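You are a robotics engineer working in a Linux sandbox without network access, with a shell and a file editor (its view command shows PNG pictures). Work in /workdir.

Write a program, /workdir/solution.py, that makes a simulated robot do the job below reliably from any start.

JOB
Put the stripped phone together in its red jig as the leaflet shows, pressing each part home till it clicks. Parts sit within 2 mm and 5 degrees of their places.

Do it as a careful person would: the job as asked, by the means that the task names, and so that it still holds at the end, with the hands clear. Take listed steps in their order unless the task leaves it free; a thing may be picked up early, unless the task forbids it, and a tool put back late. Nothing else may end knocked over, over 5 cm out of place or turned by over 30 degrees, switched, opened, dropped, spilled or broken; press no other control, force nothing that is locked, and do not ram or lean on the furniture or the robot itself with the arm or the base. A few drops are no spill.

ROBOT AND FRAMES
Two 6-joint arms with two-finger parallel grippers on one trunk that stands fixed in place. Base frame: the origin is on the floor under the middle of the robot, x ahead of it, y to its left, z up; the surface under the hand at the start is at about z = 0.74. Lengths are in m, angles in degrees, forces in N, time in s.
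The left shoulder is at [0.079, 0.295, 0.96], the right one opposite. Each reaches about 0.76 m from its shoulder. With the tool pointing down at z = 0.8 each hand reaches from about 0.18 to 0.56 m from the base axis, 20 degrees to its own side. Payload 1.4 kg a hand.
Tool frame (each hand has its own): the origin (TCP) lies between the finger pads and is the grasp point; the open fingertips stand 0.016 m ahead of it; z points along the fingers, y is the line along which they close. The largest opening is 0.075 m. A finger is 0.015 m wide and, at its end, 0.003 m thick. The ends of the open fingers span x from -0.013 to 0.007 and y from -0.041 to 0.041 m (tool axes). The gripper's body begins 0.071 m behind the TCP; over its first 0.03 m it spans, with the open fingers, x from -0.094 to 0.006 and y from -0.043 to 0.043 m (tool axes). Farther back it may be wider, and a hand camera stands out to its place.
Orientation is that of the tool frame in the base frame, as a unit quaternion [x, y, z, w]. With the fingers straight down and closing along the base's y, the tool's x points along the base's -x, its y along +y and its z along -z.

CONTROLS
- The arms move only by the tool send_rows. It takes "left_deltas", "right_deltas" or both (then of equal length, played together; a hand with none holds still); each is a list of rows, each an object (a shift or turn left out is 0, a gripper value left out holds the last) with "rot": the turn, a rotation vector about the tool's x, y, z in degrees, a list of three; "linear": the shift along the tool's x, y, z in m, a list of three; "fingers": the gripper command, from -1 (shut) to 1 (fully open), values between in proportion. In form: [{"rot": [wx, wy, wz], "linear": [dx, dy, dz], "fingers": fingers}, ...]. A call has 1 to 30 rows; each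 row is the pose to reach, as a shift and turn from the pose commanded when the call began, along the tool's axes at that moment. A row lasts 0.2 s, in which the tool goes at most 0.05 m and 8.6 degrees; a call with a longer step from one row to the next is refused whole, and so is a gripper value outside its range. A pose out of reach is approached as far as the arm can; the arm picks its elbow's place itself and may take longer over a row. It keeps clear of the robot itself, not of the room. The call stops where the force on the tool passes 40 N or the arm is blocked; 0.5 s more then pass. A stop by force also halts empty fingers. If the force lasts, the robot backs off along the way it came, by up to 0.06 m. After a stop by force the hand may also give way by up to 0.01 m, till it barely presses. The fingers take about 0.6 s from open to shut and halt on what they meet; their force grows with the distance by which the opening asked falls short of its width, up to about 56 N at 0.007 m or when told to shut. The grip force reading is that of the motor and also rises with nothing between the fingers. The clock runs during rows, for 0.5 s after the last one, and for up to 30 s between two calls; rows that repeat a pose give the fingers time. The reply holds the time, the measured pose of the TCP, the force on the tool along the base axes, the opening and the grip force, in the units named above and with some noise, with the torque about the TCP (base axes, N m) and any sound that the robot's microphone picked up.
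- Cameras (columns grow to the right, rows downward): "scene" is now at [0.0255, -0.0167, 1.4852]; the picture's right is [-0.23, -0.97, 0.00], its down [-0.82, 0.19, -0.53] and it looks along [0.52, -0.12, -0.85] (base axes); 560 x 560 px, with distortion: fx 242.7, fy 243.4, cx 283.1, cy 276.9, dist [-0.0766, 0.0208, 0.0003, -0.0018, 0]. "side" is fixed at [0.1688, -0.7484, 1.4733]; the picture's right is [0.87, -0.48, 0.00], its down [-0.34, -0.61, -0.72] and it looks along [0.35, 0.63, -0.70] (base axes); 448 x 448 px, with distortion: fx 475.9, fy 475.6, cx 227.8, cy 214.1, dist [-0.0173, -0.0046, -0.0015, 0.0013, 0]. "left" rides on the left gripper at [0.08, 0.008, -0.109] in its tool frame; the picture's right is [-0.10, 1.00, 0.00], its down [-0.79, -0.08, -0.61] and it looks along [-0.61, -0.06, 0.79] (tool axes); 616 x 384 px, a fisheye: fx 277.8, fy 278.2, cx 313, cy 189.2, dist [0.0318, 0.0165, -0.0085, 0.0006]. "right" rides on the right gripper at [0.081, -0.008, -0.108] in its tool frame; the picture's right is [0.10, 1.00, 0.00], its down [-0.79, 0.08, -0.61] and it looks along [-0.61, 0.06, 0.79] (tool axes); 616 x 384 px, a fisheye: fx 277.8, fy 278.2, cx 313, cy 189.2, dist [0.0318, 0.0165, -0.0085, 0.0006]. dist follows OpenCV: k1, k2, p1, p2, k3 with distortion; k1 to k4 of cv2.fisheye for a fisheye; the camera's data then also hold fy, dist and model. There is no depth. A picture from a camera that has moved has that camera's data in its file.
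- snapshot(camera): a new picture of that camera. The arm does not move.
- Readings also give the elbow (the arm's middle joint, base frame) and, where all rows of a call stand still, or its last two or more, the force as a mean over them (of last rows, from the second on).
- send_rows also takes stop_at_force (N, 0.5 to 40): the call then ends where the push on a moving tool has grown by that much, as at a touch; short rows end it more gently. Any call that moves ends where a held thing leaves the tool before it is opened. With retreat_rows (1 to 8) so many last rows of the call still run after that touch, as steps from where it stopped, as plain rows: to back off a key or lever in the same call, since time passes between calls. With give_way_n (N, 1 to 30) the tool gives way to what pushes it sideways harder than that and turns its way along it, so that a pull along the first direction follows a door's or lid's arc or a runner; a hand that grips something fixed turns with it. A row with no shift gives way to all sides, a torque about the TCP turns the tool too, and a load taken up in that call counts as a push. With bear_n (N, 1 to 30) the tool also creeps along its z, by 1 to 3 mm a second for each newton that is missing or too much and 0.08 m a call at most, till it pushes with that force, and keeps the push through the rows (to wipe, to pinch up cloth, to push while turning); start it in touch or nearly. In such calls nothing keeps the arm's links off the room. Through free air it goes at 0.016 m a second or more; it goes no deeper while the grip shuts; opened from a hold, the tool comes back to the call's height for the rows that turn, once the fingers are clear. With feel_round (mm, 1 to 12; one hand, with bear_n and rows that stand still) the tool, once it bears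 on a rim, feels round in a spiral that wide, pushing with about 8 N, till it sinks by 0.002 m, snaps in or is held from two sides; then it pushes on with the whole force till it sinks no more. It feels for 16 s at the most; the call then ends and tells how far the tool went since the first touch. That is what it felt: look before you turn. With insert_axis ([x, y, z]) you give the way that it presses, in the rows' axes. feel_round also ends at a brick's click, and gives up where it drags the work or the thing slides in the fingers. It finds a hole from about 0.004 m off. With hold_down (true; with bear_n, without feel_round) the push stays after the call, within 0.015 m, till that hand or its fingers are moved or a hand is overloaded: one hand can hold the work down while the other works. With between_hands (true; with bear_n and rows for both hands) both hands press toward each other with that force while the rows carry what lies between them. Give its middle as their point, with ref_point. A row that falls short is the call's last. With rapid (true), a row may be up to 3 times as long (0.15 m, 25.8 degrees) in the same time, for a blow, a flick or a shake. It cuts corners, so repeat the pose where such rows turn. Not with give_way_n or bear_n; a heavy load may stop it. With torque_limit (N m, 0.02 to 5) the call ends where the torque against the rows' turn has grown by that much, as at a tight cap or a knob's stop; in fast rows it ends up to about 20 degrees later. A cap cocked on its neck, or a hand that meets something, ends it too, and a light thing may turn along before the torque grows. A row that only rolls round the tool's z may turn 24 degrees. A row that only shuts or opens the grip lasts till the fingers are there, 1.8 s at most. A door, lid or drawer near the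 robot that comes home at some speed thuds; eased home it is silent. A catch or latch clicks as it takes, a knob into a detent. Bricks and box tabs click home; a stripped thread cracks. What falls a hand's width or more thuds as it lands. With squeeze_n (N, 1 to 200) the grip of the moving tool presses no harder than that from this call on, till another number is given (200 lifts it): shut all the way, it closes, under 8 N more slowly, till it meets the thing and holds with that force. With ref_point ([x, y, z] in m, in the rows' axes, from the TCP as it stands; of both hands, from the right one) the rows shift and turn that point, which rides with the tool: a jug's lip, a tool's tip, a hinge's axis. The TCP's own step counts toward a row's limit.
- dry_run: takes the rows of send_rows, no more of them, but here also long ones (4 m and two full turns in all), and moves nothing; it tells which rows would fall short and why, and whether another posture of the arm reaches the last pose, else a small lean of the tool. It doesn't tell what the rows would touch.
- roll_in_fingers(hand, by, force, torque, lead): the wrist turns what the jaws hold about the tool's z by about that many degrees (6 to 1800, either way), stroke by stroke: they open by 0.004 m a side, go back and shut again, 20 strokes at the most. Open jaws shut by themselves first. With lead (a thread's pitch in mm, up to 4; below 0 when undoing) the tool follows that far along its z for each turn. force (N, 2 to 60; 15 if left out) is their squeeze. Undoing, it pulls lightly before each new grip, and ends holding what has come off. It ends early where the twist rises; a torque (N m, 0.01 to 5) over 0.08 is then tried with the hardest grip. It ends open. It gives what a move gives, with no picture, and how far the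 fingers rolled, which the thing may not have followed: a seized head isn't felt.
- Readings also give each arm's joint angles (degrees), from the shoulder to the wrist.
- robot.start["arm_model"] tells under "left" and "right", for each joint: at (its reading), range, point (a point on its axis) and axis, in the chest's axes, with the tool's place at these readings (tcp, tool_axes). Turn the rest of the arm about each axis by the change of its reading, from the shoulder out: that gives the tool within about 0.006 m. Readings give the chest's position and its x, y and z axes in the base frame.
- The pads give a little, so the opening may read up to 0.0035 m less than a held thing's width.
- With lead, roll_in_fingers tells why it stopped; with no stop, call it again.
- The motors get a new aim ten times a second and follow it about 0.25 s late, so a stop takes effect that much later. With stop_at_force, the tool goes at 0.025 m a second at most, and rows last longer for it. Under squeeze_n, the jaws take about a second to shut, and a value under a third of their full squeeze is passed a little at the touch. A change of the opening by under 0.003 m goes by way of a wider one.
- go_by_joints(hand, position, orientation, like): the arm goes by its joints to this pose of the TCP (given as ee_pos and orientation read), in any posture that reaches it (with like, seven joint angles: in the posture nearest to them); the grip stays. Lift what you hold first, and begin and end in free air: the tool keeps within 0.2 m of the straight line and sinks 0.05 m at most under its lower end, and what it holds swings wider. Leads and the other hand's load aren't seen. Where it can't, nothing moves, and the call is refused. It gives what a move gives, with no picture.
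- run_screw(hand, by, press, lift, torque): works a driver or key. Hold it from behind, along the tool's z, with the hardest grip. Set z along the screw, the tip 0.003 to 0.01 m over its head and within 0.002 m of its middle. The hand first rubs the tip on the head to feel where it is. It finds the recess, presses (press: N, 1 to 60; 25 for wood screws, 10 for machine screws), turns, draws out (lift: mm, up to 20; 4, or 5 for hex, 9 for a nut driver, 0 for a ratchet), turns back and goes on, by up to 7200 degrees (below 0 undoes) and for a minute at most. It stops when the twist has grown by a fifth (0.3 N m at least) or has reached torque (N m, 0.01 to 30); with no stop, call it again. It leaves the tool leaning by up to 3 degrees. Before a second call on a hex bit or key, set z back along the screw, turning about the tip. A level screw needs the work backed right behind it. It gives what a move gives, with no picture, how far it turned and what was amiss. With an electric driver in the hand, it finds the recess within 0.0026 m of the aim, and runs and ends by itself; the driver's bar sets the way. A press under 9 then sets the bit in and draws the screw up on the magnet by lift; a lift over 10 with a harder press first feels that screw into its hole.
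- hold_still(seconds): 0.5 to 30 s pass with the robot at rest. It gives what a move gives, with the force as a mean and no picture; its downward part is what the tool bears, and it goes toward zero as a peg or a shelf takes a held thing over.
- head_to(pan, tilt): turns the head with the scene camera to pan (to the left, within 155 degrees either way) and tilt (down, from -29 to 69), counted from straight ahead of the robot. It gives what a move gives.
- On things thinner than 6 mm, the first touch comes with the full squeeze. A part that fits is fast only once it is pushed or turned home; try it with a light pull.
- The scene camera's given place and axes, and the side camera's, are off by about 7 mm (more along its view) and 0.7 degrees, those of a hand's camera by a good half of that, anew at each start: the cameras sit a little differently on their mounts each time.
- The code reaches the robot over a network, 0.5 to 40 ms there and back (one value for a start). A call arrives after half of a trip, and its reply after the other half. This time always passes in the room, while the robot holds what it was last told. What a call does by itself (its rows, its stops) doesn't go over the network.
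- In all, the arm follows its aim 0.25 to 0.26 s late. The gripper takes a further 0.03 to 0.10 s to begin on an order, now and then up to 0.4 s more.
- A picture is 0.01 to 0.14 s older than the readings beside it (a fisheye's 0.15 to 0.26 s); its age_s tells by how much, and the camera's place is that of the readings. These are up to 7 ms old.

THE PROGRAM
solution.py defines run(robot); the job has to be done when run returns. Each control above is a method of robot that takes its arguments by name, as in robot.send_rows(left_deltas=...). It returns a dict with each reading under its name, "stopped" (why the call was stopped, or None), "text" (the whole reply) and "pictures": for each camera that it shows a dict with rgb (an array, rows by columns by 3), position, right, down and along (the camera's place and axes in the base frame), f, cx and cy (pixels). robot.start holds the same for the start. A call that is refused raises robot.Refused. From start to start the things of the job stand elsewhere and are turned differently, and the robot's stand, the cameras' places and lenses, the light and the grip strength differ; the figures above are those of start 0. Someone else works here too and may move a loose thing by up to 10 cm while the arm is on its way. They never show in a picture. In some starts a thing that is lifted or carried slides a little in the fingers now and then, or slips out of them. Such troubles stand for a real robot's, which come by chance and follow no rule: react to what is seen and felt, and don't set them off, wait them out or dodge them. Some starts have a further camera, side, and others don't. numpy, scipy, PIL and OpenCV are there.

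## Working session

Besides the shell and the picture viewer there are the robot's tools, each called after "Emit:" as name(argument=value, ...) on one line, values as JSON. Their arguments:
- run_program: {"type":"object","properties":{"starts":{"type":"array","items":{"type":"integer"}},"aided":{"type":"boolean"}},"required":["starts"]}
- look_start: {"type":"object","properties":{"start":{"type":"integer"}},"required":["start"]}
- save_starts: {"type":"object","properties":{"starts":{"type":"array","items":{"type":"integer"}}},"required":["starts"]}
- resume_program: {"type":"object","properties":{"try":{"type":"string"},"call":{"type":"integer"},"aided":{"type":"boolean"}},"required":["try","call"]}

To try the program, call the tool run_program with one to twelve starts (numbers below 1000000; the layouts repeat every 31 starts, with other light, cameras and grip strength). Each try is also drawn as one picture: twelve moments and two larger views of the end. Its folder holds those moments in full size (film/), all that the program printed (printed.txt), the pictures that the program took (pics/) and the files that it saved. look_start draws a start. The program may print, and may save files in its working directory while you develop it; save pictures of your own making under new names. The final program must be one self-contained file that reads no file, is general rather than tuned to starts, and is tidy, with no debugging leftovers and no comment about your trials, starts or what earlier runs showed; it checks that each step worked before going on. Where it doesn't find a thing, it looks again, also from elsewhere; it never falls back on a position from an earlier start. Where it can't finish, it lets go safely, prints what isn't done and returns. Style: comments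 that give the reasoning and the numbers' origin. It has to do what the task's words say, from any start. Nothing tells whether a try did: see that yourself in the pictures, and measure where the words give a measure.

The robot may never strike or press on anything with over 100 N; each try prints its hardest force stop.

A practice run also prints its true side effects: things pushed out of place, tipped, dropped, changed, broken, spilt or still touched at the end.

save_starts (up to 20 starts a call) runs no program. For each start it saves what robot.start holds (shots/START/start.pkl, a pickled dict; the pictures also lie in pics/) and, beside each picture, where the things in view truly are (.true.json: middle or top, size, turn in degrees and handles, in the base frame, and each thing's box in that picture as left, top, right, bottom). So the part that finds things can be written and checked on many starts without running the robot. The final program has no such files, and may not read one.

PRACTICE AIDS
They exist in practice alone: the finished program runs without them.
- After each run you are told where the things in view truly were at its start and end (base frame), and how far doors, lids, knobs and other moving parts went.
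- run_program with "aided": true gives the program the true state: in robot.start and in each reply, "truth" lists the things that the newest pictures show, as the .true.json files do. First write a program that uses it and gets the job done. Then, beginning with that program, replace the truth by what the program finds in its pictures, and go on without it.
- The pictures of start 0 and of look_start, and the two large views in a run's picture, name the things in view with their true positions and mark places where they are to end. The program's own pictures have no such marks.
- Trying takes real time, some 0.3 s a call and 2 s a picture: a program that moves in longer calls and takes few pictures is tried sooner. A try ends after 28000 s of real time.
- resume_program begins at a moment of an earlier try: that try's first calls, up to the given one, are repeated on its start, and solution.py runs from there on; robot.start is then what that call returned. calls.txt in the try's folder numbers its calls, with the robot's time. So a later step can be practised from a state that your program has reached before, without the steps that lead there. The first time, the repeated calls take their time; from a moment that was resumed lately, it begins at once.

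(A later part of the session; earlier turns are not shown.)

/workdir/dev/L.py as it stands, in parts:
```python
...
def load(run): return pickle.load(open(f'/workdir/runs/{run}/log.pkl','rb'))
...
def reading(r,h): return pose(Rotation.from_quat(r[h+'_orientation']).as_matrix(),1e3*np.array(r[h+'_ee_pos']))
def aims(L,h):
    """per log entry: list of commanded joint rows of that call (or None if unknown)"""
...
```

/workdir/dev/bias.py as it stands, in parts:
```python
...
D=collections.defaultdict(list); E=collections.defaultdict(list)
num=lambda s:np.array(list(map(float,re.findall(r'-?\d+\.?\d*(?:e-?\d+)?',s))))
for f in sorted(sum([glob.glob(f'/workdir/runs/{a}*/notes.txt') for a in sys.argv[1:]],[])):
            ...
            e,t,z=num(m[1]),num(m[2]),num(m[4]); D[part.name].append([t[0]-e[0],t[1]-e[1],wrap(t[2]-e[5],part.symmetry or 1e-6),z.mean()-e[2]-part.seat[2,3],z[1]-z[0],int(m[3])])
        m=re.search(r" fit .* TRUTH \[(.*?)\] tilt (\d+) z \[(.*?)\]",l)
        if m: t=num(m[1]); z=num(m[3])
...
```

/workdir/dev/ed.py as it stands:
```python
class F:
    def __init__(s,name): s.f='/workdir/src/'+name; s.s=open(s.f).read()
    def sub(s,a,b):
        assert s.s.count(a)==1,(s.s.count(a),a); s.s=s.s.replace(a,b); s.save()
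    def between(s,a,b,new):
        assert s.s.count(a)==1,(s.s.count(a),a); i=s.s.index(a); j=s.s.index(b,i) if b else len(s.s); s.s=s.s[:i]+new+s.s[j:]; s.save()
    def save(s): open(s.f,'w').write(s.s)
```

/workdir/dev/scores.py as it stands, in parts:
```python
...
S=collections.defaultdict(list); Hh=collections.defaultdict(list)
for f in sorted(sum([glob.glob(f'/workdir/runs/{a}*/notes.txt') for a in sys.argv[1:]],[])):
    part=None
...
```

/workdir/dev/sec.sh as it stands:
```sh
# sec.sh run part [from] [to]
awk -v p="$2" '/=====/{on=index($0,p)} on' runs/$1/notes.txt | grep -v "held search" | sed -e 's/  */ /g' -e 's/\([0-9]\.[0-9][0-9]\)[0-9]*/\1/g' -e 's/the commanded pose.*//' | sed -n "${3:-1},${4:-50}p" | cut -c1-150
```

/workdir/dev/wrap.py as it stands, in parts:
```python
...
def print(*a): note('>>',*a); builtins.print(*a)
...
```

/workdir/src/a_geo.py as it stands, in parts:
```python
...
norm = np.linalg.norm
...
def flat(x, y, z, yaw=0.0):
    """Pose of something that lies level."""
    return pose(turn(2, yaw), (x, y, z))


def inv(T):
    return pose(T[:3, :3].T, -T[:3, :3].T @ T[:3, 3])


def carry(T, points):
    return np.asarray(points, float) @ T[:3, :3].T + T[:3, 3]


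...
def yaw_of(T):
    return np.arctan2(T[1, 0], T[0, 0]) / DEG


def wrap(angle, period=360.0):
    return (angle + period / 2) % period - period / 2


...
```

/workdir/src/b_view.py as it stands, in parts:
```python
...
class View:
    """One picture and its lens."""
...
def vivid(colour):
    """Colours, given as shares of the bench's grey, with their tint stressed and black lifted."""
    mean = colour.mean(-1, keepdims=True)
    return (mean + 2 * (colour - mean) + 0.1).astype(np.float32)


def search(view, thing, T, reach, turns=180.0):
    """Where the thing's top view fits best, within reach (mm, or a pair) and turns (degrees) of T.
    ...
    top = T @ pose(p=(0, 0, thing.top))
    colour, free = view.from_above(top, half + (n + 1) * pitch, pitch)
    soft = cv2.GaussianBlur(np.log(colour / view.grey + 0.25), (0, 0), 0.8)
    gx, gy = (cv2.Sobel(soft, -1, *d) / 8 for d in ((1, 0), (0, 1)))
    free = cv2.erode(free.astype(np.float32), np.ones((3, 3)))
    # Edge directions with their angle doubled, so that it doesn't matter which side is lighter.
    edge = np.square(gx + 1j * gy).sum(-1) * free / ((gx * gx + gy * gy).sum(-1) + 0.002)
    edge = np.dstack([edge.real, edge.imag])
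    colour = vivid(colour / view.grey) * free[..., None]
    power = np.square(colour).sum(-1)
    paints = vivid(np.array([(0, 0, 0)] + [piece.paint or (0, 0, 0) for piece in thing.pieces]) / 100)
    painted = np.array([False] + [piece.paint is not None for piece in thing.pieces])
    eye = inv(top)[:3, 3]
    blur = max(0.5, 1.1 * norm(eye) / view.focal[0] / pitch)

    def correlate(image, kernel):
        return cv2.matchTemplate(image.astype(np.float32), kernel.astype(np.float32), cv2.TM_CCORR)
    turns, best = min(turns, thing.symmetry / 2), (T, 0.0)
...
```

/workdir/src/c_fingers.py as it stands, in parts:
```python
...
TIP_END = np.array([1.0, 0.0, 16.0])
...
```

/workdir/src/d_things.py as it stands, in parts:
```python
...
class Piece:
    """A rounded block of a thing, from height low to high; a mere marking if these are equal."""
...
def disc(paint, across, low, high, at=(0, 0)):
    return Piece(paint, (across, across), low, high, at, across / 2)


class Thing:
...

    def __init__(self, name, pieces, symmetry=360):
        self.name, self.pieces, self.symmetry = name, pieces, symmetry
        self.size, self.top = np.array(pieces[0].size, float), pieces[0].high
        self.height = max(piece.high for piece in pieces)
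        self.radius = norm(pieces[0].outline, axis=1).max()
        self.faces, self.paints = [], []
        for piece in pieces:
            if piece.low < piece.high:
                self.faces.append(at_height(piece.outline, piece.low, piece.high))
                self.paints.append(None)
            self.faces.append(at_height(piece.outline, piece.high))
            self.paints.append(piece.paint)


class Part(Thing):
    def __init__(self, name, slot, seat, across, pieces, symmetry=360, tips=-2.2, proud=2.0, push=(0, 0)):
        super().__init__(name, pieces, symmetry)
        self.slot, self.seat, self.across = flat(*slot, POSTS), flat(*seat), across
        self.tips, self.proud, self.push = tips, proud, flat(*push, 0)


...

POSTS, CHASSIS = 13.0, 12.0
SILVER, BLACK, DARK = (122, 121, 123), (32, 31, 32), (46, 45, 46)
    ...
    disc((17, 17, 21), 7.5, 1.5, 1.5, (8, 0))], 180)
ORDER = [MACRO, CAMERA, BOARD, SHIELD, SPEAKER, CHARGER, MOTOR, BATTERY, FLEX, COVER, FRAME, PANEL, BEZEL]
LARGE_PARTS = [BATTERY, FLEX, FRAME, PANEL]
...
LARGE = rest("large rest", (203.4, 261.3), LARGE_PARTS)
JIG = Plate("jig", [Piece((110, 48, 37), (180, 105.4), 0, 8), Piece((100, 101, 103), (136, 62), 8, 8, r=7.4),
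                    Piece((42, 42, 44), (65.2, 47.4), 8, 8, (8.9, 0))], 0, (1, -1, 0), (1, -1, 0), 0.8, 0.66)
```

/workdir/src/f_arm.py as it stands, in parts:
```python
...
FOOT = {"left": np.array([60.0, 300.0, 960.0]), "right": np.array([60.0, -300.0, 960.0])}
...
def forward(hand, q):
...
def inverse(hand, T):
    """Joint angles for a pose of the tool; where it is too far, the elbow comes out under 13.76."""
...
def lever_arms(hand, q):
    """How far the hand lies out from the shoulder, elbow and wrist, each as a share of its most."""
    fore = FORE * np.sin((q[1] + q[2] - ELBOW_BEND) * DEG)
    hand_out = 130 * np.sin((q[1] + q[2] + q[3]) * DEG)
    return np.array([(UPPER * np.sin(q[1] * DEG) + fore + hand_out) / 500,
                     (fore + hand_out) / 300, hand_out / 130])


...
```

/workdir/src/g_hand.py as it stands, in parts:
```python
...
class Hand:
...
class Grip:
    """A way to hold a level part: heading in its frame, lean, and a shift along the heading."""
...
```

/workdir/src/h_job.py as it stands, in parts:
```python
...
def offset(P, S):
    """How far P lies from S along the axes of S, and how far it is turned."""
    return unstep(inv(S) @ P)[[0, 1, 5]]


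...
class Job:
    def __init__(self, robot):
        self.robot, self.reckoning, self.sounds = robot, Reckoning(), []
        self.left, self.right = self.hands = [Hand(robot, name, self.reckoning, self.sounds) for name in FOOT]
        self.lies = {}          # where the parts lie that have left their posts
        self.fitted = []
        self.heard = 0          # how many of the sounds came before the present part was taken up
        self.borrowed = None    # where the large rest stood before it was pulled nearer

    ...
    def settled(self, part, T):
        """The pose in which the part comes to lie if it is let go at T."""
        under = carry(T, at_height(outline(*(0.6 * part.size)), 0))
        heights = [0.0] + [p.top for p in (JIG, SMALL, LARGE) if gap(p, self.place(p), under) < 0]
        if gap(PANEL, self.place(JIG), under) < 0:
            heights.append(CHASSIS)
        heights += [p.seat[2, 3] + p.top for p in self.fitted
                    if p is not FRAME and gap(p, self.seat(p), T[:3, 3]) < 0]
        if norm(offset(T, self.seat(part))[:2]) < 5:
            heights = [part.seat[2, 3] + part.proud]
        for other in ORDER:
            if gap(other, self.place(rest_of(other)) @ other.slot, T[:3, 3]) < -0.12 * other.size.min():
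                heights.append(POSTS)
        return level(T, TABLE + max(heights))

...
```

```bash
cd /workdir; cat > /tmp/e.py <<'E'
exec(open('/workdir/dev/ed.py').read())
f=F('b_view.py')
f.sub("""    colour = vivid(colour / view.grey) * free[..., None]
""","""    colour = colour / view.grey
    if thing.glossy:
        # Seen from straight above, it mirrors the lamps, which adds white to its paint.
        colour -= np.maximum(colour.min(-1, keepdims=True) - min(thing.pieces[0].paint) / 100, 0)
    colour = vivid(colour) * free[..., None]
""")
f=F('d_things.py')
f.sub("""    def __init__(self, name, pieces, symmetry=360):
        self.name, self.pieces, self.symmetry = name, pieces, symmetry
""","""    def __init__(self, name, pieces, symmetry=360, glossy=False):
        self.name, self.pieces, self.symmetry, self.glossy = name, pieces, symmetry, glossy
""")
f.sub("""    def __init__(self, name, slot, seat, across, pieces, symmetry=360, tips=-2.2, proud=2.0, push=(0, 0)):
        super().__init__(name, pieces, symmetry)
        self.slot, self.seat, self.across = flat(*slot, POSTS), flat(*seat), across
        self.tips, self.proud, self.push = tips, proud, flat(*push, 0)
""","""    def __init__(self, name, slot, seat, across, pieces, tips=-2.2, push=(0, 0), **looks):
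        super().__init__(name, pieces, **looks)
        self.slot, self.seat, self.across = flat(*slot, POSTS), flat(*seat), across
        self.tips, self.push = tips, flat(*push, 0)
""")
f.between('POSTS, CHASSIS = ','ORDER = [','''POSTS, CHASSIS, PROUD = 13.0, 12.0, 2.0
SILVER, BLACK, DARK = (122, 121, 123), (32, 31, 32), (46, 45, 46)
MACRO = Part("macro camera", (62, -62), (-39.9, -17.8, 10), "xy", [
    Piece((115, 90, 38), (8.6, 8.6), 0, 2.8), disc((20, 20, 22), 6.2, 2.8, 3.7),
    disc((24, 34, 75), 3.0, 3.7, 3.7)], symmetry=90)
CAMERA = Part("main camera", (0, -62), (-55.9, -17.8, 10), "y", [
    Piece(SILVER, (11.5, 11.5), 0, 3.4), disc((40, 40, 42), 9.4, 3.4, 4.6), disc((26, 40, 85), 3.8, 4.6, 4.6)],
    symmetry=90)
BOARD = Part("main board", (-62, -8), (-44.8, 7.9, 10), "x", [
    Piece((48, 80, 54), (35.8, 33.8), 0, 1.6), Piece((42, 42, 40), (18.6, 20.7), 2.4, 2.4, (-5.7, 3.8)),
    Piece(SILVER, (8.5, 11.6), 2.3, 2.3, (11.5, 9)), Piece(DARK, (4, 9.2), 2.3, 2.3, (14.4, -11.1))])
SHIELD = Part("copper shield", (62, 56), (-50.6, 11.7, 11.8), "xy", [
    Piece((118, 75, 45), (18, 20), 0, 2.2)], symmetry=180)
SPEAKER = Part("loudspeaker", (-62, 56), (53.9, 16.6, 10), "x", [
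    Piece(DARK, (17.6, 16.8), 0, 4), Piece(SILVER, (13, 10), 4, 4), Piece(DARK, (9.6, 6.6), 4, 4)], symmetry=180)
CHARGER = Part("charging board", (62, -8), (53.7, -3.6, 10), "x", [
    Piece((42, 68, 112), (18, 18.8), 0, 1.6), Piece(DARK, (3.8, 8.9), 2.5, 2.5, (-5.3, 0.4)),
    Piece(SILVER, (6, 7.8), 1.6, 2.9, (5.6, 0))])
MOTOR = Part("vibration motor", (-62, -62), (53.8, -20.3, 10), "x", [
    disc((128, 120, 122), 9.9, 0, 2.7), disc((130, 45, 40), 7.3, 2.7, 2.7)], symmetry=0)
BATTERY = Part("battery", (-52, -92), (8.9, 0, 10), "y", [
    Piece((136, 130, 128), (64.4, 46.6), 0, 4.5, r=1.4), Piece((132, 99, 43), (5.1, 45.4), 4.5, 4.5, (-29.1, 0))],
    tips=1.0)
FLEX = Part("flex strip", (54, -92), (9, -3.2, 12.5), "y", [
    Piece((112, 62, 30), (82, 8.1), 2.4, 2.4), Piece((85, 55, 30), (4, 9), 2.4, 2.4, (-38.8, 0)),
    Piece((85, 55, 30), (4, 9), 2.4, 2.4, (38.8, 0))], tips=-0.3, symmetry=180, glossy=True)
COVER = Part("board cover", (0, 54), (-44.8, 0, 10), "y", [
    Piece(BLACK, (37, 54.8), 0, 6, r=2.6), Piece(SILVER, (4.6, 4.6), 6, 6, (-10.9, 20.9)),
    Piece((40, 39, 40), (16.1, 12), 6, 6, (3.1, 7.9)), disc(None, 9.3, 6, 6, (-11.1, -17.9)),
    disc(None, 7, 6, 6, (4.8, -17.7))], tips=2.5)
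FRAME = Part("inner frame", (0, -4), (0, 0, 10), "y", [
    Piece((107, 109, 113), (134.6, 61.4), 0, 6.6, r=7.4), Piece(None, (108.4, 56.7), 6.6, 6.6, (-10.9, 0), 4),
    Piece((135, 133, 130), (4.7, 4.7), 6.6, 6.6, (54.4, -20))], tips=2.5, push=(53, 0))
PANEL = Part("back panel", (0, 92), (0, 0, 16.5), "y", [
    Piece((83, 81, 84), (134.6, 61.4), 0, 1.5, r=7.4), disc(None, 8.7, 1.5, 1.5, (-55.5, -17.8)),
    disc(None, 6.7, 1.5, 1.5, (-39.8, -17.9))], tips=-2.5)
BEZEL = Part("lens bezel", (0, -8), (-48, -17.8, 17.5), "xy", [
    Piece((122, 124, 128), (30, 14.9), 0, 1.2, r=6.1), disc((17, 17, 21), 7.5, 1.5, 1.5, (-8, 0)),
    disc((17, 17, 21), 7.5, 1.5, 1.5, (8, 0))], symmetry=180)
''')
f.sub("(180, 105.4)","(181.4, 105.5)")
f=F('h_job.py'); f.s=f.s.replace("part.proud","PROUD"); f.save()
E
python3 /tmp/e.py; cat > dev/v10.py <<'E'
exec(open('/workdir/dev/L.py').read()); import os
for f in sorted(glob.glob('ds2/02*')):
  for d in pickle.load(open(f,'rb')):
    if d['part']!=FLEX.name or not d['truth']: continue
    view=View(d['pic']); view.free=d['free'].astype(np.float32); view.grey=d['grey']; T=inv(d['camera'])@d['P']; o=[]
    for g in (False,True):
        FLEX.glossy=g
        F,s=search(view,FLEX,T,*((8,14) if d['kind']=='locate' else (np.array([12.6,.6]),0))); o+=['%.2f'%s,offset(F,T)]
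    print(d['run'][2:],d['i'],d['kind'][0],round(d['P'][2,3]),*o)
E
python3 dev/v10.py | awk 'NR%2==0 || /start25/ || /start[45] 2[47]/'
```

```text
1_start11 268 h 759 0.47 [0.51 0.   0.  ] 0.58 [0.51 0.   0.  ]
1_start11 276 l 753 0.58 [0. 0. 0.] 0.70 [0. 0. 0.]
1_start9 289 h 759 0.48 [1.03 0.   0.  ] 0.51 [1.03 0.   0.  ]
1_start9 297 h 756 0.45 [ 0.51 -0.    0.  ] 0.50 [ 0.51 -0.    0.  ]
2_start1 257 l 753 0.68 [0. 0. 0.] 0.74 [0. 0. 0.]
2_start1 265 h 757 0.42 [ 1.03 -0.    0.  ] 0.50 [ 1.03 -0.    0.  ]
2_start17 281 l 753 0.40 [0. 0. 0.] 0.73 [-4.12  0.    0.  ]
2_start17 292 h 756 0.18 [-0.51  0.    0.  ] 0.53 [-0.51  0.    0.  ]
2_start2 280 l 753 0.58 [ 1.03 -0.    0.  ] 0.64 [ 1.03 -0.    0.  ]
2_start2 290 h 758 0.58 [ 0.51 -0.    0.  ] 0.64 [ 0.51 -0.    0.  ]
2_start20 260 l 753 0.62 [1.03 0.   0.  ] 0.68 [1.03 0.   0.  ]
2_start20 273 h 757 0.38 [ 0.51 -0.    0.  ] 0.41 [1.03 0.   0.  ]
2_start20 282 h 755 0.36 [0.51 0.   0.  ] 0.36 [0.51 0.   0.  ]
2_start20 290 l 753 0.52 [0. 0. 0.] 0.70 [0. 0. 0.]
2_start20 301 l 753 0.65 [1.03 0.   0.  ] 0.68 [1.03 0.   0.  ]
2_start25 286 l 753 0.64 [ 1.03 -0.    0.  ] 0.72 [0. 0. 0.]
2_start25 295 l 740 0.27 [ 4.12 -1.03 -4.  ] 0.54 [-1.03  4.12  8.  ]
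2_start3 327 h 760 0.57 [ 0.51 -0.    0.  ] 0.58 [ 0.51 -0.    0.  ]
2_start3 337 l 753 0.54 [0. 0. 0.] 0.58 [0. 0. 0.]
2_start4 277 l 753 0.38 [-1.03  0.    0.  ] 0.74 [-4.12  0.    0.  ]
2_start4 282 h 758 0.20 [-0.51  0.    0.  ] 0.47 [-0.51  0.    0.  ]
2_start4 300 l 753 0.63 [1.03 0.   0.  ] 0.67 [1.03 0.   0.  ]
2_start4 312 h 755 0.39 [1.03 0.   0.  ] 0.39 [1.03 0.   0.  ]
2_start4 322 l 753 0.58 [ 1.03 -0.    0.  ] 0.69 [ 1.03 -0.    0.  ]
2_start4 333 l 753 0.58 [0. 0. 0.] 0.71 [1.03 0.   0.  ]
2_start4 355 h 756 0.40 [1.03 0.   0.  ] 0.43 [1.03 0.   0.  ]
2_start4 365 l 753 0.44 [-4.12  0.    0.  ] 0.63 [0. 0. 0.]
2_start5 249 l 753 0.36 [0. 0. 0.] 0.72 [-4.12 -0.    0.  ]
2_start5 255 h 761 0.22 [-0.51  0.    0.  ] 0.52 [-0.51  0.    0.  ]
2_start5 263 l 753 0.65 [0. 0. 0.] 0.73 [0. 0. 0.]
2_start5 280 h 759 0.59 [0.51 0.   0.  ] 0.60 [0.51 0.   0.  ]
2_start5 290 l 753 0.65 [-4.12  0.    0.  ] 0.76 [0. 0. 0.]
2_start6 641 h 757 0.44 [1.03 0.   0.  ] 0.44 [1.03 0.   0.  ]
2_start6 651 l 753 0.57 [1.03 0.   0.  ] 0.61 [1.03 0.   0.  ]
```

```bash
cd /workdir; f() { sh dev/sec.sh $1 "$2" 1 400 | grep -E "stage|closed|TRUTH|lies|HOME|opened|touch|heard|Setb|mend|hunt" | grep -v "fit.*abs" | sed -n "${3:-1},${4:-30}p" | cut -c1-125; echo; }; f 022_start17 "main board" 3 16; f 022_start4 "main board" 3 30;  f 022_start1 cover 3 20
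```

```text
 stage main board [371.05 -51.07 740. ] -90.11 Grip(90, 24, 0)
 closed 35.1 16.3 [ 0.71 2.16 -0.24 0.18 -0.32 0.15]
 miss [ 0.48 -0.88 7.45 0.26 -0.11 -0.67] [-1.7 -0.9 0. ] TRUTH [ 0.2 -0.9 0. ] tilt 0 z [17. 21.]
 >> Setback: the right arm stopped: stopped in row 6 (right hand): the held thing left the tool; 
 stage main board [ 582.81 -103.76 752. ] -89.80 Grip(90, 24, 0)
 fit [-2.29 -3.59 0.1 ] 12.0 TRUTH [-3.8 2.1 2. ] tilt 3 z [10. 16.]
 closed 34.9 16.7 [-1.19 -0.11 -0.53 0.1 -0.28 0.12]
 miss [-2.26 0.57 10.28 0.84 0.11 0.48] [0.3 0.1 1.3] TRUTH [-2.8 0.1 1. ] tilt 2 z [20. 24.]
 miss [ 0.05 0.24 7.01 0.32 0.15 -0.25] [-0.2 0.3 -0.1] TRUTH [0.2 0.1 0. ] tilt 1 z [17. 21.]
 opened [ 0.93 0.62 7.01 0.32 0.18 -0.36]
 fit [-0.08 0.12 0.93] 12.0 TRUTH [-0.8 0.1 0. ] tilt 0 z [12. 15.]
 lies [0.03 0.28 0.67]
 [126 send_rows] ['heard: snap']
 touch [-0.68 -0.42 -1.79] [ 1.1 -0.6 3.4] lean 8

 stage main board [340.65 -75.86 740. ] -90.13 Grip(90, 4, 0)
 closed 34.9 15.7 [-0.47 -0.14 0.53 -0.23 0.15 0.19]
 miss [ 1.42 -0.62 6.7 0.63 -0.4 0.51] [-2.8 -1.7 0.6] TRUTH [ 1.2 -1.9 0. ] tilt 1 z [15. 19.]
 >> Setback: the right arm stopped: stopped in row 9 (right hand): the held thing left the tool; 
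 stage main board [492.49 -95.23 752. ] -90.79 Grip(90, 4, 0)
 fit [3.9 1.13 1.84] 12.0 TRUTH [0.2 0.1 3. ] tilt 0 z [12. 15.]
 closed 35.1 16.2 [-0.86 -0.86 0.03 -0.15 -0.29 0.25]
 miss [ 0.6 1.02 8.55 0.35 -0.23 0.58] [-4.8 -2.6 -0.6] TRUTH [ 1.2 -0.9 1. ] tilt 0 z [16. 20.]
 miss [ 0.16 -0.63 2.5 -0.01 -0.01 -0.35] [0.7 0.5 0.7] TRUTH [-0.8 -0.9 0. ] tilt 0 z [12. 16.]
 [116 send_rows] ['heard: snap', 'stopped in row 4 (right hand): the held thing left the tool; 
 >> Setback: the right arm stopped: stopped in row 4 (right hand): the held thing left the tool; 
 HOME? ['snap'] TRUTH [-0.8 0.1 -1. ] tilt 2 z [11. 15.]

 stage board cover [340.56 -76.94 740. ] -179.98 Grip(180, 8, 0)
 stage board cover [322.98 -73. 740. ] 179.29 Grip(180, 8, 0)
 closed 54.69 16.3 [-0.13 1.94 1.43 -0.37 -0.06 0.2 ]
 miss [ 0.65 1.17 10. 0.41 0.64 0.82] [ 0. -0.4 -0.1] TRUTH [0.2 1. 0. ] tilt 1 z [20. 27.]
 miss [ 0.46 -0.48 4.98 -0.29 -0.04 0.24] [0.3 0. 0.5] TRUTH [ 0.2 -1. -1. ] tilt 1 z [15. 21.]
 opened [ 0.66 -0.58 4.99 -0.29 -0.04 0.24]
 fit [-1.39 -0.76 -4.42] 12.0 TRUTH [-0.8 -1. -4. ] tilt 0 z [12. 18.]
 lies [-0.13 -1.04 -4.26]
 [304 send_rows] ['heard: snap']
 touch [-0.73 0.41 -2.59] [0.9 0.5 2.3] lean 0
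 HOME? ['snap'] TRUTH [-0.8 0. -4. ] tilt 0 z [10. 17.]
```

```bash
cd /workdir; cat > dev/drops.py <<'E'
exec(open('/workdir/dev/L.py').read()); import collections
D=collections.defaultdict(list)
num=lambda s:np.array(list(map(float,re.findall(r'-?\d+\.?\d*(?:e-?\d+)?',s))))
for f in sorted(sum([glob.glob(f'/workdir/runs/{a}*/notes.txt') for a in sys.argv[1:]],[])):
    part=None; o=None
    for l in open(f):
        m=re.search(r"stage (.*?) \[.*(Grip.*)",l)
        if m: part=m[1]; grip=m[2][4:].replace(' ',''); o=None
        m=re.search(r"opened \[(.*?)\]",l)
        if m: o=num(m[1])
        m=re.search(r" fit .* TRUTH \[(.*?)\] tilt (\d+) z \[(.*?)\]",l)
        if m and o is not None:
            t=num(m[1]); sym=[p for p in ORDER if p.name==part][0].symmetry or 1e-6
            D[part].append('%s:z%.1f(%.1f,%.1f,%d)%s'%(f.split('/')[-2][9:],o[2],t[0],t[1],wrap(t[2],sym),'t'+m[2] if int(m[2])>0 else '')); o=None
for p in ORDER: print(p.name,' '.join(D[p.name]))
E
python3 dev/drops.py 022
```

```text
macro camera 1:z3.9(-0.5,-0.3,0) 14:z4.6(-0.5,-0.3,0) 17:z2.6(-0.5,-1.3,2) 2:z2.8(-0.5,-0.3,0) 20:z5.1(-0.5,-0.3,0) 25:z2.2(-0.5,-0.3,1) 3:z2.6(-0.5,-0.3,0) 4:z4.3(-0.5,-0.3,0) 5:z3.4(-0.5,-0.3,0) 6:z2.5(-0.5,-0.3,1)
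main camera 1:z4.0(-0.8,-1.2,2) 14:z5.3(-0.8,-1.2,0) 17:z2.5(-0.8,0.8,0) 2:z2.5(-0.8,-0.2,1) 20:z3.7(-0.8,-0.2,0) 25:z2.8(-0.8,-0.2,0) 3:z3.9(-0.8,-0.2,-1) 4:z4.3(-0.8,-0.2,0) 5:z4.5(-0.8,-0.2,-1) 6:z1.9(-0.8,-1.2,0)
main board 1:z6.2(0.2,0.1,0) 14:z6.7(-0.8,0.1,1) 17:z7.0(-0.8,0.1,0) 2:z5.4(-0.8,0.1,0) 20:z7.5(0.2,-0.9,0) 25:z1.7(-1.8,0.1,0) 3:z6.5(-0.8,0.1,0) 5:z6.4(-0.8,0.1,0) 6:z6.0(-0.8,-0.9,-1)
copper shield 1:z3.8(-1.1,0.3,0) 17:z5.5(-1.1,0.3,-1) 2:z2.6(-0.1,0.3,0) 20:z2.9(-0.1,1.3,1) 25:z3.0(-1.1,0.3,0) 3:z3.5(-0.1,0.3,0) 5:z4.3(-1.1,0.3,0) 6:z3.0(-0.1,1.3,0)
loudspeaker 1:z3.9(1.7,0.4,0) 17:z5.3(0.7,0.4,0) 2:z3.5(0.7,0.4,0) 20:z3.9(0.7,-0.6,0) 25:z1.4(0.7,-0.6,0) 3:z3.6(1.7,0.4,0) 4:z3.2(0.7,0.4,0) 5:z3.4(0.7,0.4,0) 6:z2.9(0.7,0.4,9)
charging board 1:z5.0(0.8,-0.5,0) 17:z5.3(-0.2,0.5,1) 2:z3.5(0.8,0.5,0) 20:z5.1(0.8,-0.5,0) 25:z2.9(0.8,-0.5,0) 3:z3.9(0.8,-0.5,0) 4:z6.5(0.8,-0.5,0) 5:z5.0(0.8,-0.5,0) 6:z5.9(0.8,-0.5,0)
vibration motor 1:z3.9(0.7,-0.7,0) 17:z5.1(0.7,-0.7,0) 2:z2.9(0.7,0.3,0) 20:z4.4(0.7,-0.7,0) 25:z4.5(0.7,-0.7,0) 3:z4.9(0.7,-0.7,0) 4:z3.0(0.7,-0.7,0) 5:z4.8(-0.3,-0.7,0) 6:z2.9(0.7,0.3,0)
battery 1:z4.9(0.1,0.0,0) 17:z4.5(0.1,0.0,0) 2:z6.3(0.1,0.0,0) 20:z4.0(2.1,0.0,0) 25:z2.9(1.1,-2.0,-3) 25:z5.2(1.1,0.0,0) 3:z7.2(6.1,2.0,-1)t4 3:z4.8(0.1,0.0,0) 4:z5.3(0.1,0.0,0) 5:z5.0(0.1,0.0,-1) 6:z6.5(0.1,0.0,3) 6:z4.7(2.1,0.0,0)t3 6:z4.4(2.1,1.0,-1)t3 6:z4.2(2.1,0.0,-1)t3 6:z5.2(2.1,1.0,0) 6:z4.8(2.1,0.0,0)t3 6:z4.5(2.1,0.0,0)t3 6:z5.0(2.1,0.0,0)t3 6:z5.5(3.1,0.0,-1)t4 6:z6.1(0.1,0.0,0)
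flex strip 1:z3.9(0.0,-0.8,0) 17:z2.0(0.0,0.2,0) 2:z5.1(2.0,0.2,0) 20:z3.8(3.0,0.2,0) 3:z3.9(0.0,0.2,0) 4:z3.8(3.0,0.2,0) 4:z1.3(1.0,0.2,0) 5:z2.9(0.0,0.2,10) 5:z3.9(0.0,0.2,0) 6:z3.3(0.0,0.2,0)
board cover 1:z5.0(-0.8,-1.0,-4) 4:z6.5(-0.8,0.0,0) 5:z4.1(-0.8,0.0,-1) 6:z6.3(-0.8,0.0,-1)
inner frame 1:z7.9(1.0,0.0,0)t3 1:z6.4(2.0,0.0,0)t3 1:z6.6(2.0,0.0,0)t3 1:z6.7(2.0,0.0,0)t3 1:z8.2(2.0,0.0,0)t3 1:z6.6(2.0,0.0,0)t3 1:z6.7(2.0,0.0,0)t3 1:z6.1(2.0,0.0,0)t3 17:z5.3(0.0,-1.0,-2) 2:z8.3(0.0,0.0,0) 3:z7.4(0.0,-1.0,0) 4:z7.6(4.0,0.0,0)t3 4:z7.0(1.0,0.0,0) 5:z7.2(0.0,0.0,0) 6:z7.2(1.0,0.0,0)
back panel 1:z5.0(0.0,-1.0,1) 17:z3.4(1.0,-1.0,0)t1 2:z3.9(0.0,0.0,0) 3:z4.8(0.0,0.0,0) 4:z3.9(0.0,-1.0,0) 5:z5.1(0.0,0.0,3) 6:z4.9(0.0,-1.0,0)
lens bezel 1:z3.8(0.2,-1.2,0) 17:z4.7(1.2,-1.2,6)t1 17:z3.9(1.2,-1.2,0)t1 2:z5.5(0.2,-0.2,0) 4:z3.9(1.2,-0.2,0) 5:z3.8(-0.8,-0.2,0) 6:z3.8(1.2,-0.2,0)
```

```bash
cd /workdir; cat > /tmp/q.py <<'E'
exec(open('/workdir/dev/L.py').read())
for run,name,w in (('022_start6','black loudspeaker',17),('022_start5','orange flex strip',8),('022_start17','twin lens bezel',15),('022_start1','black board cover',55),('022_start5','grey back panel',62)):
  L=load(run)
  for i,(t,r,c) in enumerate(L):
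    s={x['name']:x for x in r.get('truth') or []}.get(name)
    if i and c[0]=='send_rows' and s and abs(s['centre'][1]+.14)<.07 and s['centre'][0]>.43 and r['right_grip_width']>L[i-1][1]['right_grip_width']+.004 and abs(L[i-1][1]['right_grip_width']*1e3-w)<3:
        for j in range(i-2,i+3):
            r=L[j][1]; s={x['name']:x for x in r.get('truth') or []}.get(name); T=reading(r,'right')
            print(run,j,L[j][2][0][:4],len(L[j][2][1].get('right_deltas',[])),carry(T,TIP_END),'%.1f'%yaw_of(T),r['right_grip_width'],s and (s['centre'],s['yaw'],s['tilt'],s['foot_top_z']))
        break
E
python3 /tmp/q.py
```

```text
022_start6 174 snap 0 [ 494.11 -137.88  755.08] -179.4 0.0176 ([0.493, -0.144, 0.756], -90.0, 0, [0.754, 0.758])
022_start6 175 send 2 [ 494.41 -138.38  754.88] -179.5 0.0176 ([0.493, -0.144, 0.756], -90.0, 0, [0.754, 0.758])
022_start6 176 send 2 [ 494.01 -138.08  754.78] -179.4 0.0244 ([0.495, -0.144, 0.754], -81.0, 0, [0.752, 0.756])
022_start6 177 send 2 [ 492.41 -139.21  761.69] -179.5 0.0244 ([0.495, -0.144, 0.754], -81.0, 0, [0.752, 0.756])
022_start6 178 send 11 [ 494.48 -137.39  766.08] -179.2 0.0293 ([0.495, -0.144, 0.754], -81.0, 0, [0.752, 0.756])
022_start5 258 snap 0 [527.23 -89.39 755.82] 87.7 0.0069 ([0.525, -0.099, 0.759], -90.0, 1, [0.758, 0.76])
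022_start5 259 send 2 [527.44 -89.69 755.92] 87.6 0.0069 ([0.525, -0.099, 0.759], -90.0, 1, [0.758, 0.76])
022_start5 260 send 2 [527.4  -89.75 756.15] 87.6 0.015 ([0.525, -0.099, 0.756], -90.0, 0, [0.754, 0.757])
022_start5 261 send 2 [524.04 -90.71 760.34] 87.0 0.015 ([0.525, -0.099, 0.756], -80.0, 0, [0.754, 0.757])
022_start5 262 send 18 [ 525.2  -100.95  762.54] 106.3 0.0198 ([0.525, -0.099, 0.756], -80.0, 0, [0.754, 0.757])
022_start5 359 snap 0 [528.64 -69.3  755.52] 88.1 0.0616 ([0.527, -0.089, 0.763], -90.0, 0, [0.761, 0.764])
022_start5 360 send 2 [528.84 -69.4  755.42] 88.1 0.0616 ([0.527, -0.089, 0.763], -90.0, 0, [0.761, 0.764])
022_start5 361 send 2 [528.84 -69.6  755.52] 88.1 0.0684 ([0.529, -0.09, 0.759], -90.0, 0, [0.758, 0.76])
022_start5 362 send 2 [525.89 -70.41 758.53] 88.1 0.0684 ([0.528, -0.09, 0.759], -87.0, 0, [0.758, 0.76])
022_start5 363 send 15 [529.42 -91.42 767.02] 107.2 0.0736 ([0.528, -0.09, 0.759], -87.0, 0, [0.758, 0.76])
```

```bash
cd /workdir; cat > dev/lag.py <<'E'
exec(open('/workdir/dev/L.py').read()); import os,collections
rows=[]
for d in sorted(sum([glob.glob(f'/workdir/runs/{a}*') for a in sys.argv[1:]],[])):
    run=os.path.basename(d); L=load(run)
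    for h in FOOT:
        A=aims(L,h)
        for i in range(2,len(L)):
            c=L[i][2]
            if c[0]!='send_rows' or h+'_deltas' not in c[1] or A[i][0] is None or A[i-1][0] is None: continue
            q0,q1=(inverse(h,reading(L[j][1],h)) for j in (i-1,i)); R=np.array([A[i-1][0]]+A[i][1])
            if carry(forward(h,q1),TIP_END)[2]<757: continue
            for j in range(6):
                dq=np.diff(R[:,j]); dq=dq[abs(dq)>1e-3]
                if not len(dq): continue
                s=np.sign(dq[-1]); k=len(dq)
                while k and np.sign(dq[k-1])==s: k-=1
                if (k==0 and s*(q1[j]-q0[j])>.25) or (k>0 and abs(dq[k:].sum())>2.2*Hand.STICK[j]+.5): rows.append((run,h,j,s,R[-1,j]-q1[j],k==0 and len(R)<6,*lever_arms(h,q1)))
pickle.dump(rows,open('/tmp/lag.pkl','wb'))
for j in range(6):
  for s in (-1,1):
    a=np.array([r[4:] for r in rows if r[2]==j and r[3]==s and r[1]=='right'],float)
    per=[np.median([r[4] for r in rows if r[2]==j and r[3]==s and r[1]=='right' and r[0]==run] or [np.nan]) for run in sorted({r[0] for r in rows})]
    print(j,s,len(a),'med %.2f sd %.2f'%(np.median(a[:,0]),a[:,0].std()),'short',int(a[:,1].sum()),'%.2f'%np.median(a[a[:,1]>0,0]),np.array(per),'slope',np.polyfit(a[:,min(max(j,1),3)+1],a[:,0],1))
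E
python3 dev/lag.py 022 2>&1 | grep -v -i warn
```

```text
0 -1 118 med -0.27 sd 0.15 short 15 -0.21 [-0.36 -0.1  -0.17 -0.17 -0.27 -0.3  -0.32 -0.24 -0.26 -0.28] slope [ 0.34 -0.47]
0 1 188 med 0.28 sd 0.09 short 7 0.30 [0.22 0.24 0.32 0.27 0.33 0.29 0.25 0.3  0.24 0.34] slope [-0.14  0.41]
1 -1 317 med -0.96 sd 0.33 short 219 -1.07 [-0.92 -0.74 -0.83 -0.93 -0.79 -0.71 -1.02 -1.04 -0.93 -1.17] slope [-0.74 -0.35]
1 1 512 med 0.86 sd 0.34 short 18 0.85 [0.98 0.79 0.9  0.83 0.85 0.95 0.78 0.83 0.77 0.85] slope [0.95 0.04]
2 -1 261 med -0.51 sd 0.48 short 251 -0.51 [-0.66 -0.01 -0.6  -0.35 -0.46 -0.76 -0.62 -0.53 -0.34 -0.5 ] slope [ 0.52 -0.88]
2 1 1116 med 0.22 sd 0.44 short 51 0.38 [-0.02  0.35  0.06  0.3   0.35  0.01  0.39  0.25  0.32  0.25] slope [-1.41  1.32]
3 -1 1084 med -0.23 sd 0.32 short 37 -0.33 [-0.2  -0.34 -0.13 -0.44 -0.25 -0.18 -0.25 -0.18 -0.24 -0.25] slope [ 0.13 -0.24]
3 1 298 med 0.21 sd 0.37 short 283 0.20 [ 0.36 -0.11  0.37  0.16  0.14  0.41  0.25  0.28  0.14  0.11] slope [0.2  0.19]
4 -1 21 med -0.39 sd 0.32 short 5 0.26 [  nan -0.34 -0.09 -0.46 -0.24 -0.44 -0.16 -0.51 -0.42 -0.18] slope [ 0.14 -0.26]
4 1 974 med 0.46 sd 0.20 short 33 -0.29 [0.4  0.45 0.52 0.58 0.4  0.42 0.5  0.52 0.47 0.43] slope [0.25 0.44]
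5 -1 91 med -0.37 sd 0.18 short 15 -0.40 [-0.45 -0.08 -0.24 -0.37 -0.37 -0.4  -0.38 -0.19 -0.5  -0.36] slope [ 0.45 -0.36]
5 1 1003 med 0.40 sd 0.15 short 19 0.42 [0.31 0.45 0.37 0.4  0.51 0.42 0.34 0.36 0.37 0.46] slope [0.03 0.39]
```

```bash
cd /workdir; sh dev/sec.sh 022_start1 bezel 1 16; echo; sh dev/sec.sh 022_start1 cover 1 14; echo; sh dev/sec.sh 022_start6 panel 1 18; echo;  sh dev/sec.sh 022_start4 bezel 1 12
```

```text
 ===== ['lens bezel'] 568 1298.5 12
 stage lens bezel [413.43 188.92 753. ] -109.37 Grip(180, 32, 0)
 relay left Grip(90, 0, 0)
 look 571 left ['small rest'] innov [-0.15 0.09 -0.18]
 locate lens bezel 0.69 [ 0. 0.5 -0. ]
 fit [ 0.02 0.88 -1.14] 13.0 TRUTH abs [423. 175.] yaw -111.0 tilt 0 z [13. 15.]
 pick miss [-0.07 0.03 0.04 0. -0.02 0. ] [0.4 0.4 1.1]
 closed 29.0 16.0 [-0.41 -0.23 -0.55 -0.12 0. 0.01]
 spot [340. -75.] -90.0 80.77 Grip(90, 4, 0)
 stage lens bezel [341.22 -75.8 740. ] -90.00 Grip(90, 4, 0)
 look 580 right [] innov [0. 0. 0.]
 locate lens bezel 0.08 [ -1. -4. -14.06]
 look 582 right ['jig', 'large rest'] innov [-0.08 -0.57 -2.06]
 hunt [385.43 5.67] -85.26 0.69
 >> Setback: the lens bezel isn't there.
 stage lens bezel [385.43 5.67 740. ] -85.26 Grip(90, 4, 0)

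 ===== ['board cover'] 273 684.5 9
 stage board cover [469.33 167.39 753. ] -109.05 None
 relay left Grip(90, 0, 0)
 look 276 left ['small rest'] innov [-0.68 0.4 -0.19]
 locate board cover 0.78 [-0. -0. 0.]
 fit [0.06 0.33 0.08] 13.0 TRUTH abs [480. 153.] yaw -111.0 tilt 0 z [13. 19.]
 pick miss [-0.51 0.36 -0.88 0.03 -0.17 0.03] [ 0. -0.5 1.3]
 pick miss [ 0.33 0.55 -0.09 0.03 -0.18 0.03] [ 0.4 -0.8 0.3]
 closed 36.1 16.1 [ 0.28 -0.04 -0.58 -0.1 -0.16 -0.08]
 spot [340. -75.] -180.0 80.77 Grip(180, 8, 0)
 stage board cover [340.56 -76.94 740. ] -179.98 Grip(180, 8, 0)
 look 286 right ['jig'] innov [-4.54 -1.35 -2.43]
 locate board cover 0.77 [17.64 -4.01 0. ]
 fit [17.58 -3.95 -0.72] 0.0 TRUTH abs [327. -82.] yaw 177.0 tilt 0 z [0. 6.]

 ===== ['back panel'] 714 1483.5 11
 stage back panel [ 589.9 -351.32 753. ] -99.20 None
 pull by -30 0 0
 look 717 right ['large rest', 'jig'] innov [0.18 0.82 2.4 ]
 handle Grip(90, 0, 0) 49.9
 pulled [-1.94 20.41 0.33] [1.6 0.7 0.5] 49.9
 look 725 right ['large rest', 'jig'] innov [-0.43 -0.12 0.11]
 rest at [-1.53 21.53 0.35]
 stage back panel [ 581.48 -352.69 753. ] -98.84 Grip(0, -4, 0)
 look 728 right ['large rest'] innov [0.23 2.32 3.22]
 locate back panel 0.66 [ 0. -0. 0.]
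 fit [0.05 0.25 0.14] 13.0 TRUTH abs [ 590. -350.] yaw -98.0 tilt 0 z [13. 15.]
 pick miss [ 0.07 0.81 -0.65 -0.08 0.11 0.07] [ 1.5 -0.9 0.4]
 closed 51.7 0.4 [-0.79 2.29 -3.99 -0.41 0.13 0.13]
 >> Setback: the fingers missed the back panel.
 stage back panel [ 583.1 -350.47 753. ] -98.81 Grip(0, -4, 0)
 look 735 right ['large rest'] innov [-0.04 0.42 0.73]
 locate back panel 0.66 [-1.81 -3.62 0. ]

 ===== ['lens bezel'] 485 1121.6 12
 stage lens bezel [459.17 96.47 753. ] -60.67 Grip(90, 24, 0)
 relay left Grip(90, 0, 0)
 look 488 left ['small rest'] innov [-0.23 0.32 -0.78]
 locate lens bezel 0.79 [0.5 0.5 0. ]
 fit [0.52 0.49 0.24] 13.0 TRUTH abs [451. 100.] yaw -60.0 tilt 0 z [13. 15.]
 pick miss [-0.12 0.33 2.24 -0.42 0.18 -0.21] [0.7 0. 0.4]
 pick miss [ 0.11 -0.45 -0.1 0.27 0.23 0.05] [-0.9 -0.6 0.6]
 closed 29.3 16.4 [ 2.87 -0.36 4.64 -0.78 1.63 -0.19]
 spot [370. -50.] -90.0 80.56 Grip(90, 0, 0)
 stage lens bezel [372.01 -52.51 740. ] -89.97 Grip(90, 0, 0)
 look 497 right ['jig', 'small rest'] innov [ 0.15 -2.41 -1.07]
```

```bash
cd /workdir; cat > dev/jump.py <<'E'
exec(open('/workdir/dev/L.py').read()); import os
J=[]
for d in sorted(sum([glob.glob(f'/workdir/runs/{a}*') for a in sys.argv[1:]],[])):
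    run=os.path.basename(d); L=load(run)
    for h in FOOT:
        A=aims(L,h)
        for i in range(2,len(L)-1):
            c=L[i][2]
            if c[0]!='send_rows' or h+'_deltas' not in c[1] or A[i][0] is None or A[i-1][0] is None: continue
            Q=[inverse(h,reading(L[j][1],h)) for j in (i-1,i,i+1)]
            if len(A[i][1])==2 and abs(A[i][0]-Q[0]).max()<.02:
                t=[carry(forward(h,q),TIP_END) for q in Q]; f=L[i+1][2][0]=='send_rows' and h+'_deltas' in L[i+1][2][1] and 'fingers' in L[i+1][2][1][h+'_deltas'][0]
                J.append((norm(t[1]-t[0]),norm(t[2]-t[1]) if f else np.nan))
                if J[-1][0]>2.3 or J[-1][1]>2.8: print(run[4:],i,h[0],'q',Q[0][1:4].round(),'aim-q',A[i-1][0]-Q[0],'relax',(Q[1]-Q[0]),(t[1]-t[0]).round(1),'fing',(t[2]-t[1]).round(1) if f else '',L[i-1][1][h+'_force'])
J=np.array(J); print(len(J),np.nanpercentile(J,[50,75,90,97],axis=0).T)
E
python3 dev/jump.py 022 | cut -c1-200
```

```text
start14 119 l q [78. 31. 50.] aim-q [ 0.38  1.06 -0.32 -0.19  0.69  0.5 ] relax [-0.12  0.11 -0.53 -0.05  0.   -0.03] [ 1.4 -2.4  1.8] fing [ 1.2 -1.3  1. ] [-3.1, 2.7, 0.9]
start17 90 l q [64. 57. 61.] aim-q [ 0.35  0.98 -0.32 -0.05  0.52  0.51] relax [-0.07 -0.15  0.29 -0.24 -0.05 -0.07] [-0.2 -0.4 -0.1] fing [-4.2  1.5 -2.7] [-1.9, 0.1, 2.0]
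start17 401 l q [65. 51. 55.] aim-q [ 0.23 -0.6   2.4  -1.47 -0.16  0.62] relax [-0.04  0.48 -1.24  0.82  0.31 -0.06] [ 0.6 -1.9  1.3] fing [ 1.  -0.7  0.1] [-0.6, -0.1, 1.4]
start2 140 l q [80. 28. 44.] aim-q [ 0.33  0.31  1.25 -1.05  0.69  0.45] relax [-0.08 -0.33  1.12 -0.69 -0.08 -0.1 ] [-1.2 -0.3 -2.2] fing [0.8 0.3 0.5] [-0.1, -0.5, 1.2]
start20 306 r q [65. 52. 65.] aim-q [ 0.29  0.71  0.72 -0.57  0.41  0.58] relax [-0.04 -0.18  0.24 -0.16 -0.05 -0.04] [ 0.1 -0.2  0.4] fing [ 2.1 -0.2  2.4] [1.2, -0.3, 1.8]
start20 356 r q [52. 79. 49.] aim-q [ 0.1   1.31  0.55  0.57 -0.59  0.38] relax [-0.12  0.01 -0.1  -0.06  0.06 -0.04] [ 1.1 -0.8  0.3] fing [-4.6 -0.3  0.1] [0.0, 0.8, 3.8]
start25 104 r q [68. 46. 45.] aim-q [ 0.05  0.12 -0.32  0.32 -0.02  0.06] relax [-0.01  0.05  0.03  0.02 -0.04  0.01] [-0.4 -0.1 -0.7] fing [-0.9 -0.4 -3.7] [1.4, 0.6, -1.0]
start25 240 r q [72. 39. 67.] aim-q [ 0.31  0.92 -0.26 -0.14  0.35  0.6 ] relax [-0.1  -0.04  1.03 -0.4  -0.01  0.02] [-2.9 -1.3 -4.2] fing  [0.8, -0.3, 0.2]
start25 249 r q [72. 39. 67.] aim-q [ 0.1  -0.21  0.3  -0.28  0.03  0.12] relax [-0.01 -0.07  0.85 -0.27  0.09  0.03] [-2.6 -0.7 -3.3] fing [-0.2  0.2  0. ] [1.1, -0.1, 0.3]
start25 271 r q [72. 46. 59.] aim-q [ 0.22  1.03 -0.45  0.13  0.14  0.31] relax [-0.12  0.09  0.37 -0.28 -0.02  0.01] [-0.7 -1.1 -2.4] fing  [-4.2, -0.9, 0.6]
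start3 372 r q [69. 44. 67.] aim-q [ 0.17  0.74 -0.16  0.11  0.43  0.22] relax [-0.07  0.25  0.03 -0.26 -0.11 -0.07] [ 0.3 -0.2 -2.3] fing  [1.3, 0.6, 0.9]
start4 183 l q [66. 51. 61.] aim-q [ 0.47  0.1   0.89 -0.69  0.16  0.84] relax [-0.14  0.73 -1.17  1.17  0.07  0.07] [-2.1 -0.4 -1. ] fing [ 1.3 -0.3  0.1] [-0.5, -0.5, 0.7]
start4 230 l q [ 41. 100.  42.] aim-q [ 0.47 -1.02  1.97 -2.06  0.34  0.8 ] relax [-0.18  0.75 -0.27  0.92  0.11 -0.11] [-5.2  0.5 -2.9] fing [ 2.9 -1.3  0.6] [0.6, -0.3, 0.1]
start4 376 l q [65. 53. 62.] aim-q [ 0.17 -1.98  3.37 -2.61 -0.03  0.61] relax [ 0.01  2.41 -2.9   2.6   0.15 -0.19] [-4.3  0.8 -6.8] fing [ 0.4 -1.1 -0.2] [-2.4, 0.6, 1.7]
start4 491 l q [57. 70. 56.] aim-q [ 0.15 -1.56  2.52 -2.11 -0.36  0.58] relax [-0.04  1.64 -1.82  1.85  0.29 -0.17] [-3.3 -0.1 -4.4] fing [ 0.4 -1.1 -0.1] [-0.9, -0.6, 0.6]
start6 786 l q [67. 49. 64.] aim-q [ 0.46  1.36 -0.58  0.46  0.44  0.32] relax [-0.18 -0.06  0.33 -0.06 -0.07 -0.02] [-1.6 -0.8 -0.8] fing [-2.7  1.  -3.3] [-0.9, 0.4, 0.5]
start6 722 r q [ 38. 105.  31.] aim-q [ 0.24  0.09  0.56  3.4  -0.33  0.57] relax [-0.17 -0.02  0.04 -0.49  0.06 -0.07] [ 2.  -1.1 -0.2] fing [-1.   0.2  0.1] [1.6, 0.7, 0.5]
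start6 730 r q [76. 32. 70.] aim-q [ 0.39  0.35  0.8  -0.53  0.57  0.47] relax [-0.09 -0.42  0.68 -0.26 -0.   -0.09] [-0.7 -0.7  0.7] fing [ 2.1 -0.6  2.6] [1.5, -0.9, 0.4]
start6 732 r q [76. 32. 71.] aim-q [ 0.13  0.09  0.55 -0.32  0.04  0.04] relax [-0.04  0.42 -1.05  0.31 -0.04 -0.04] [ 2.  -0.6  1. ] fing [ 0.5 -0.3  4.1] [-2.8, 1.6, 0.1]
start6 741 r q [74. 35. 69.] aim-q [ 0.26  0.42  0.44 -0.26  0.34  0.56] relax [-0.1  -0.22  0.37  0.1  -0.06 -0.1 ] [-1.6 -0.5  0.3] fing [ 4.2 -1.   3.5] [1.4, -0.6, 0.1]
501 [[0.6  0.98 1.34 1.98]
 [0.31 0.64 1.31 2.54]]
```

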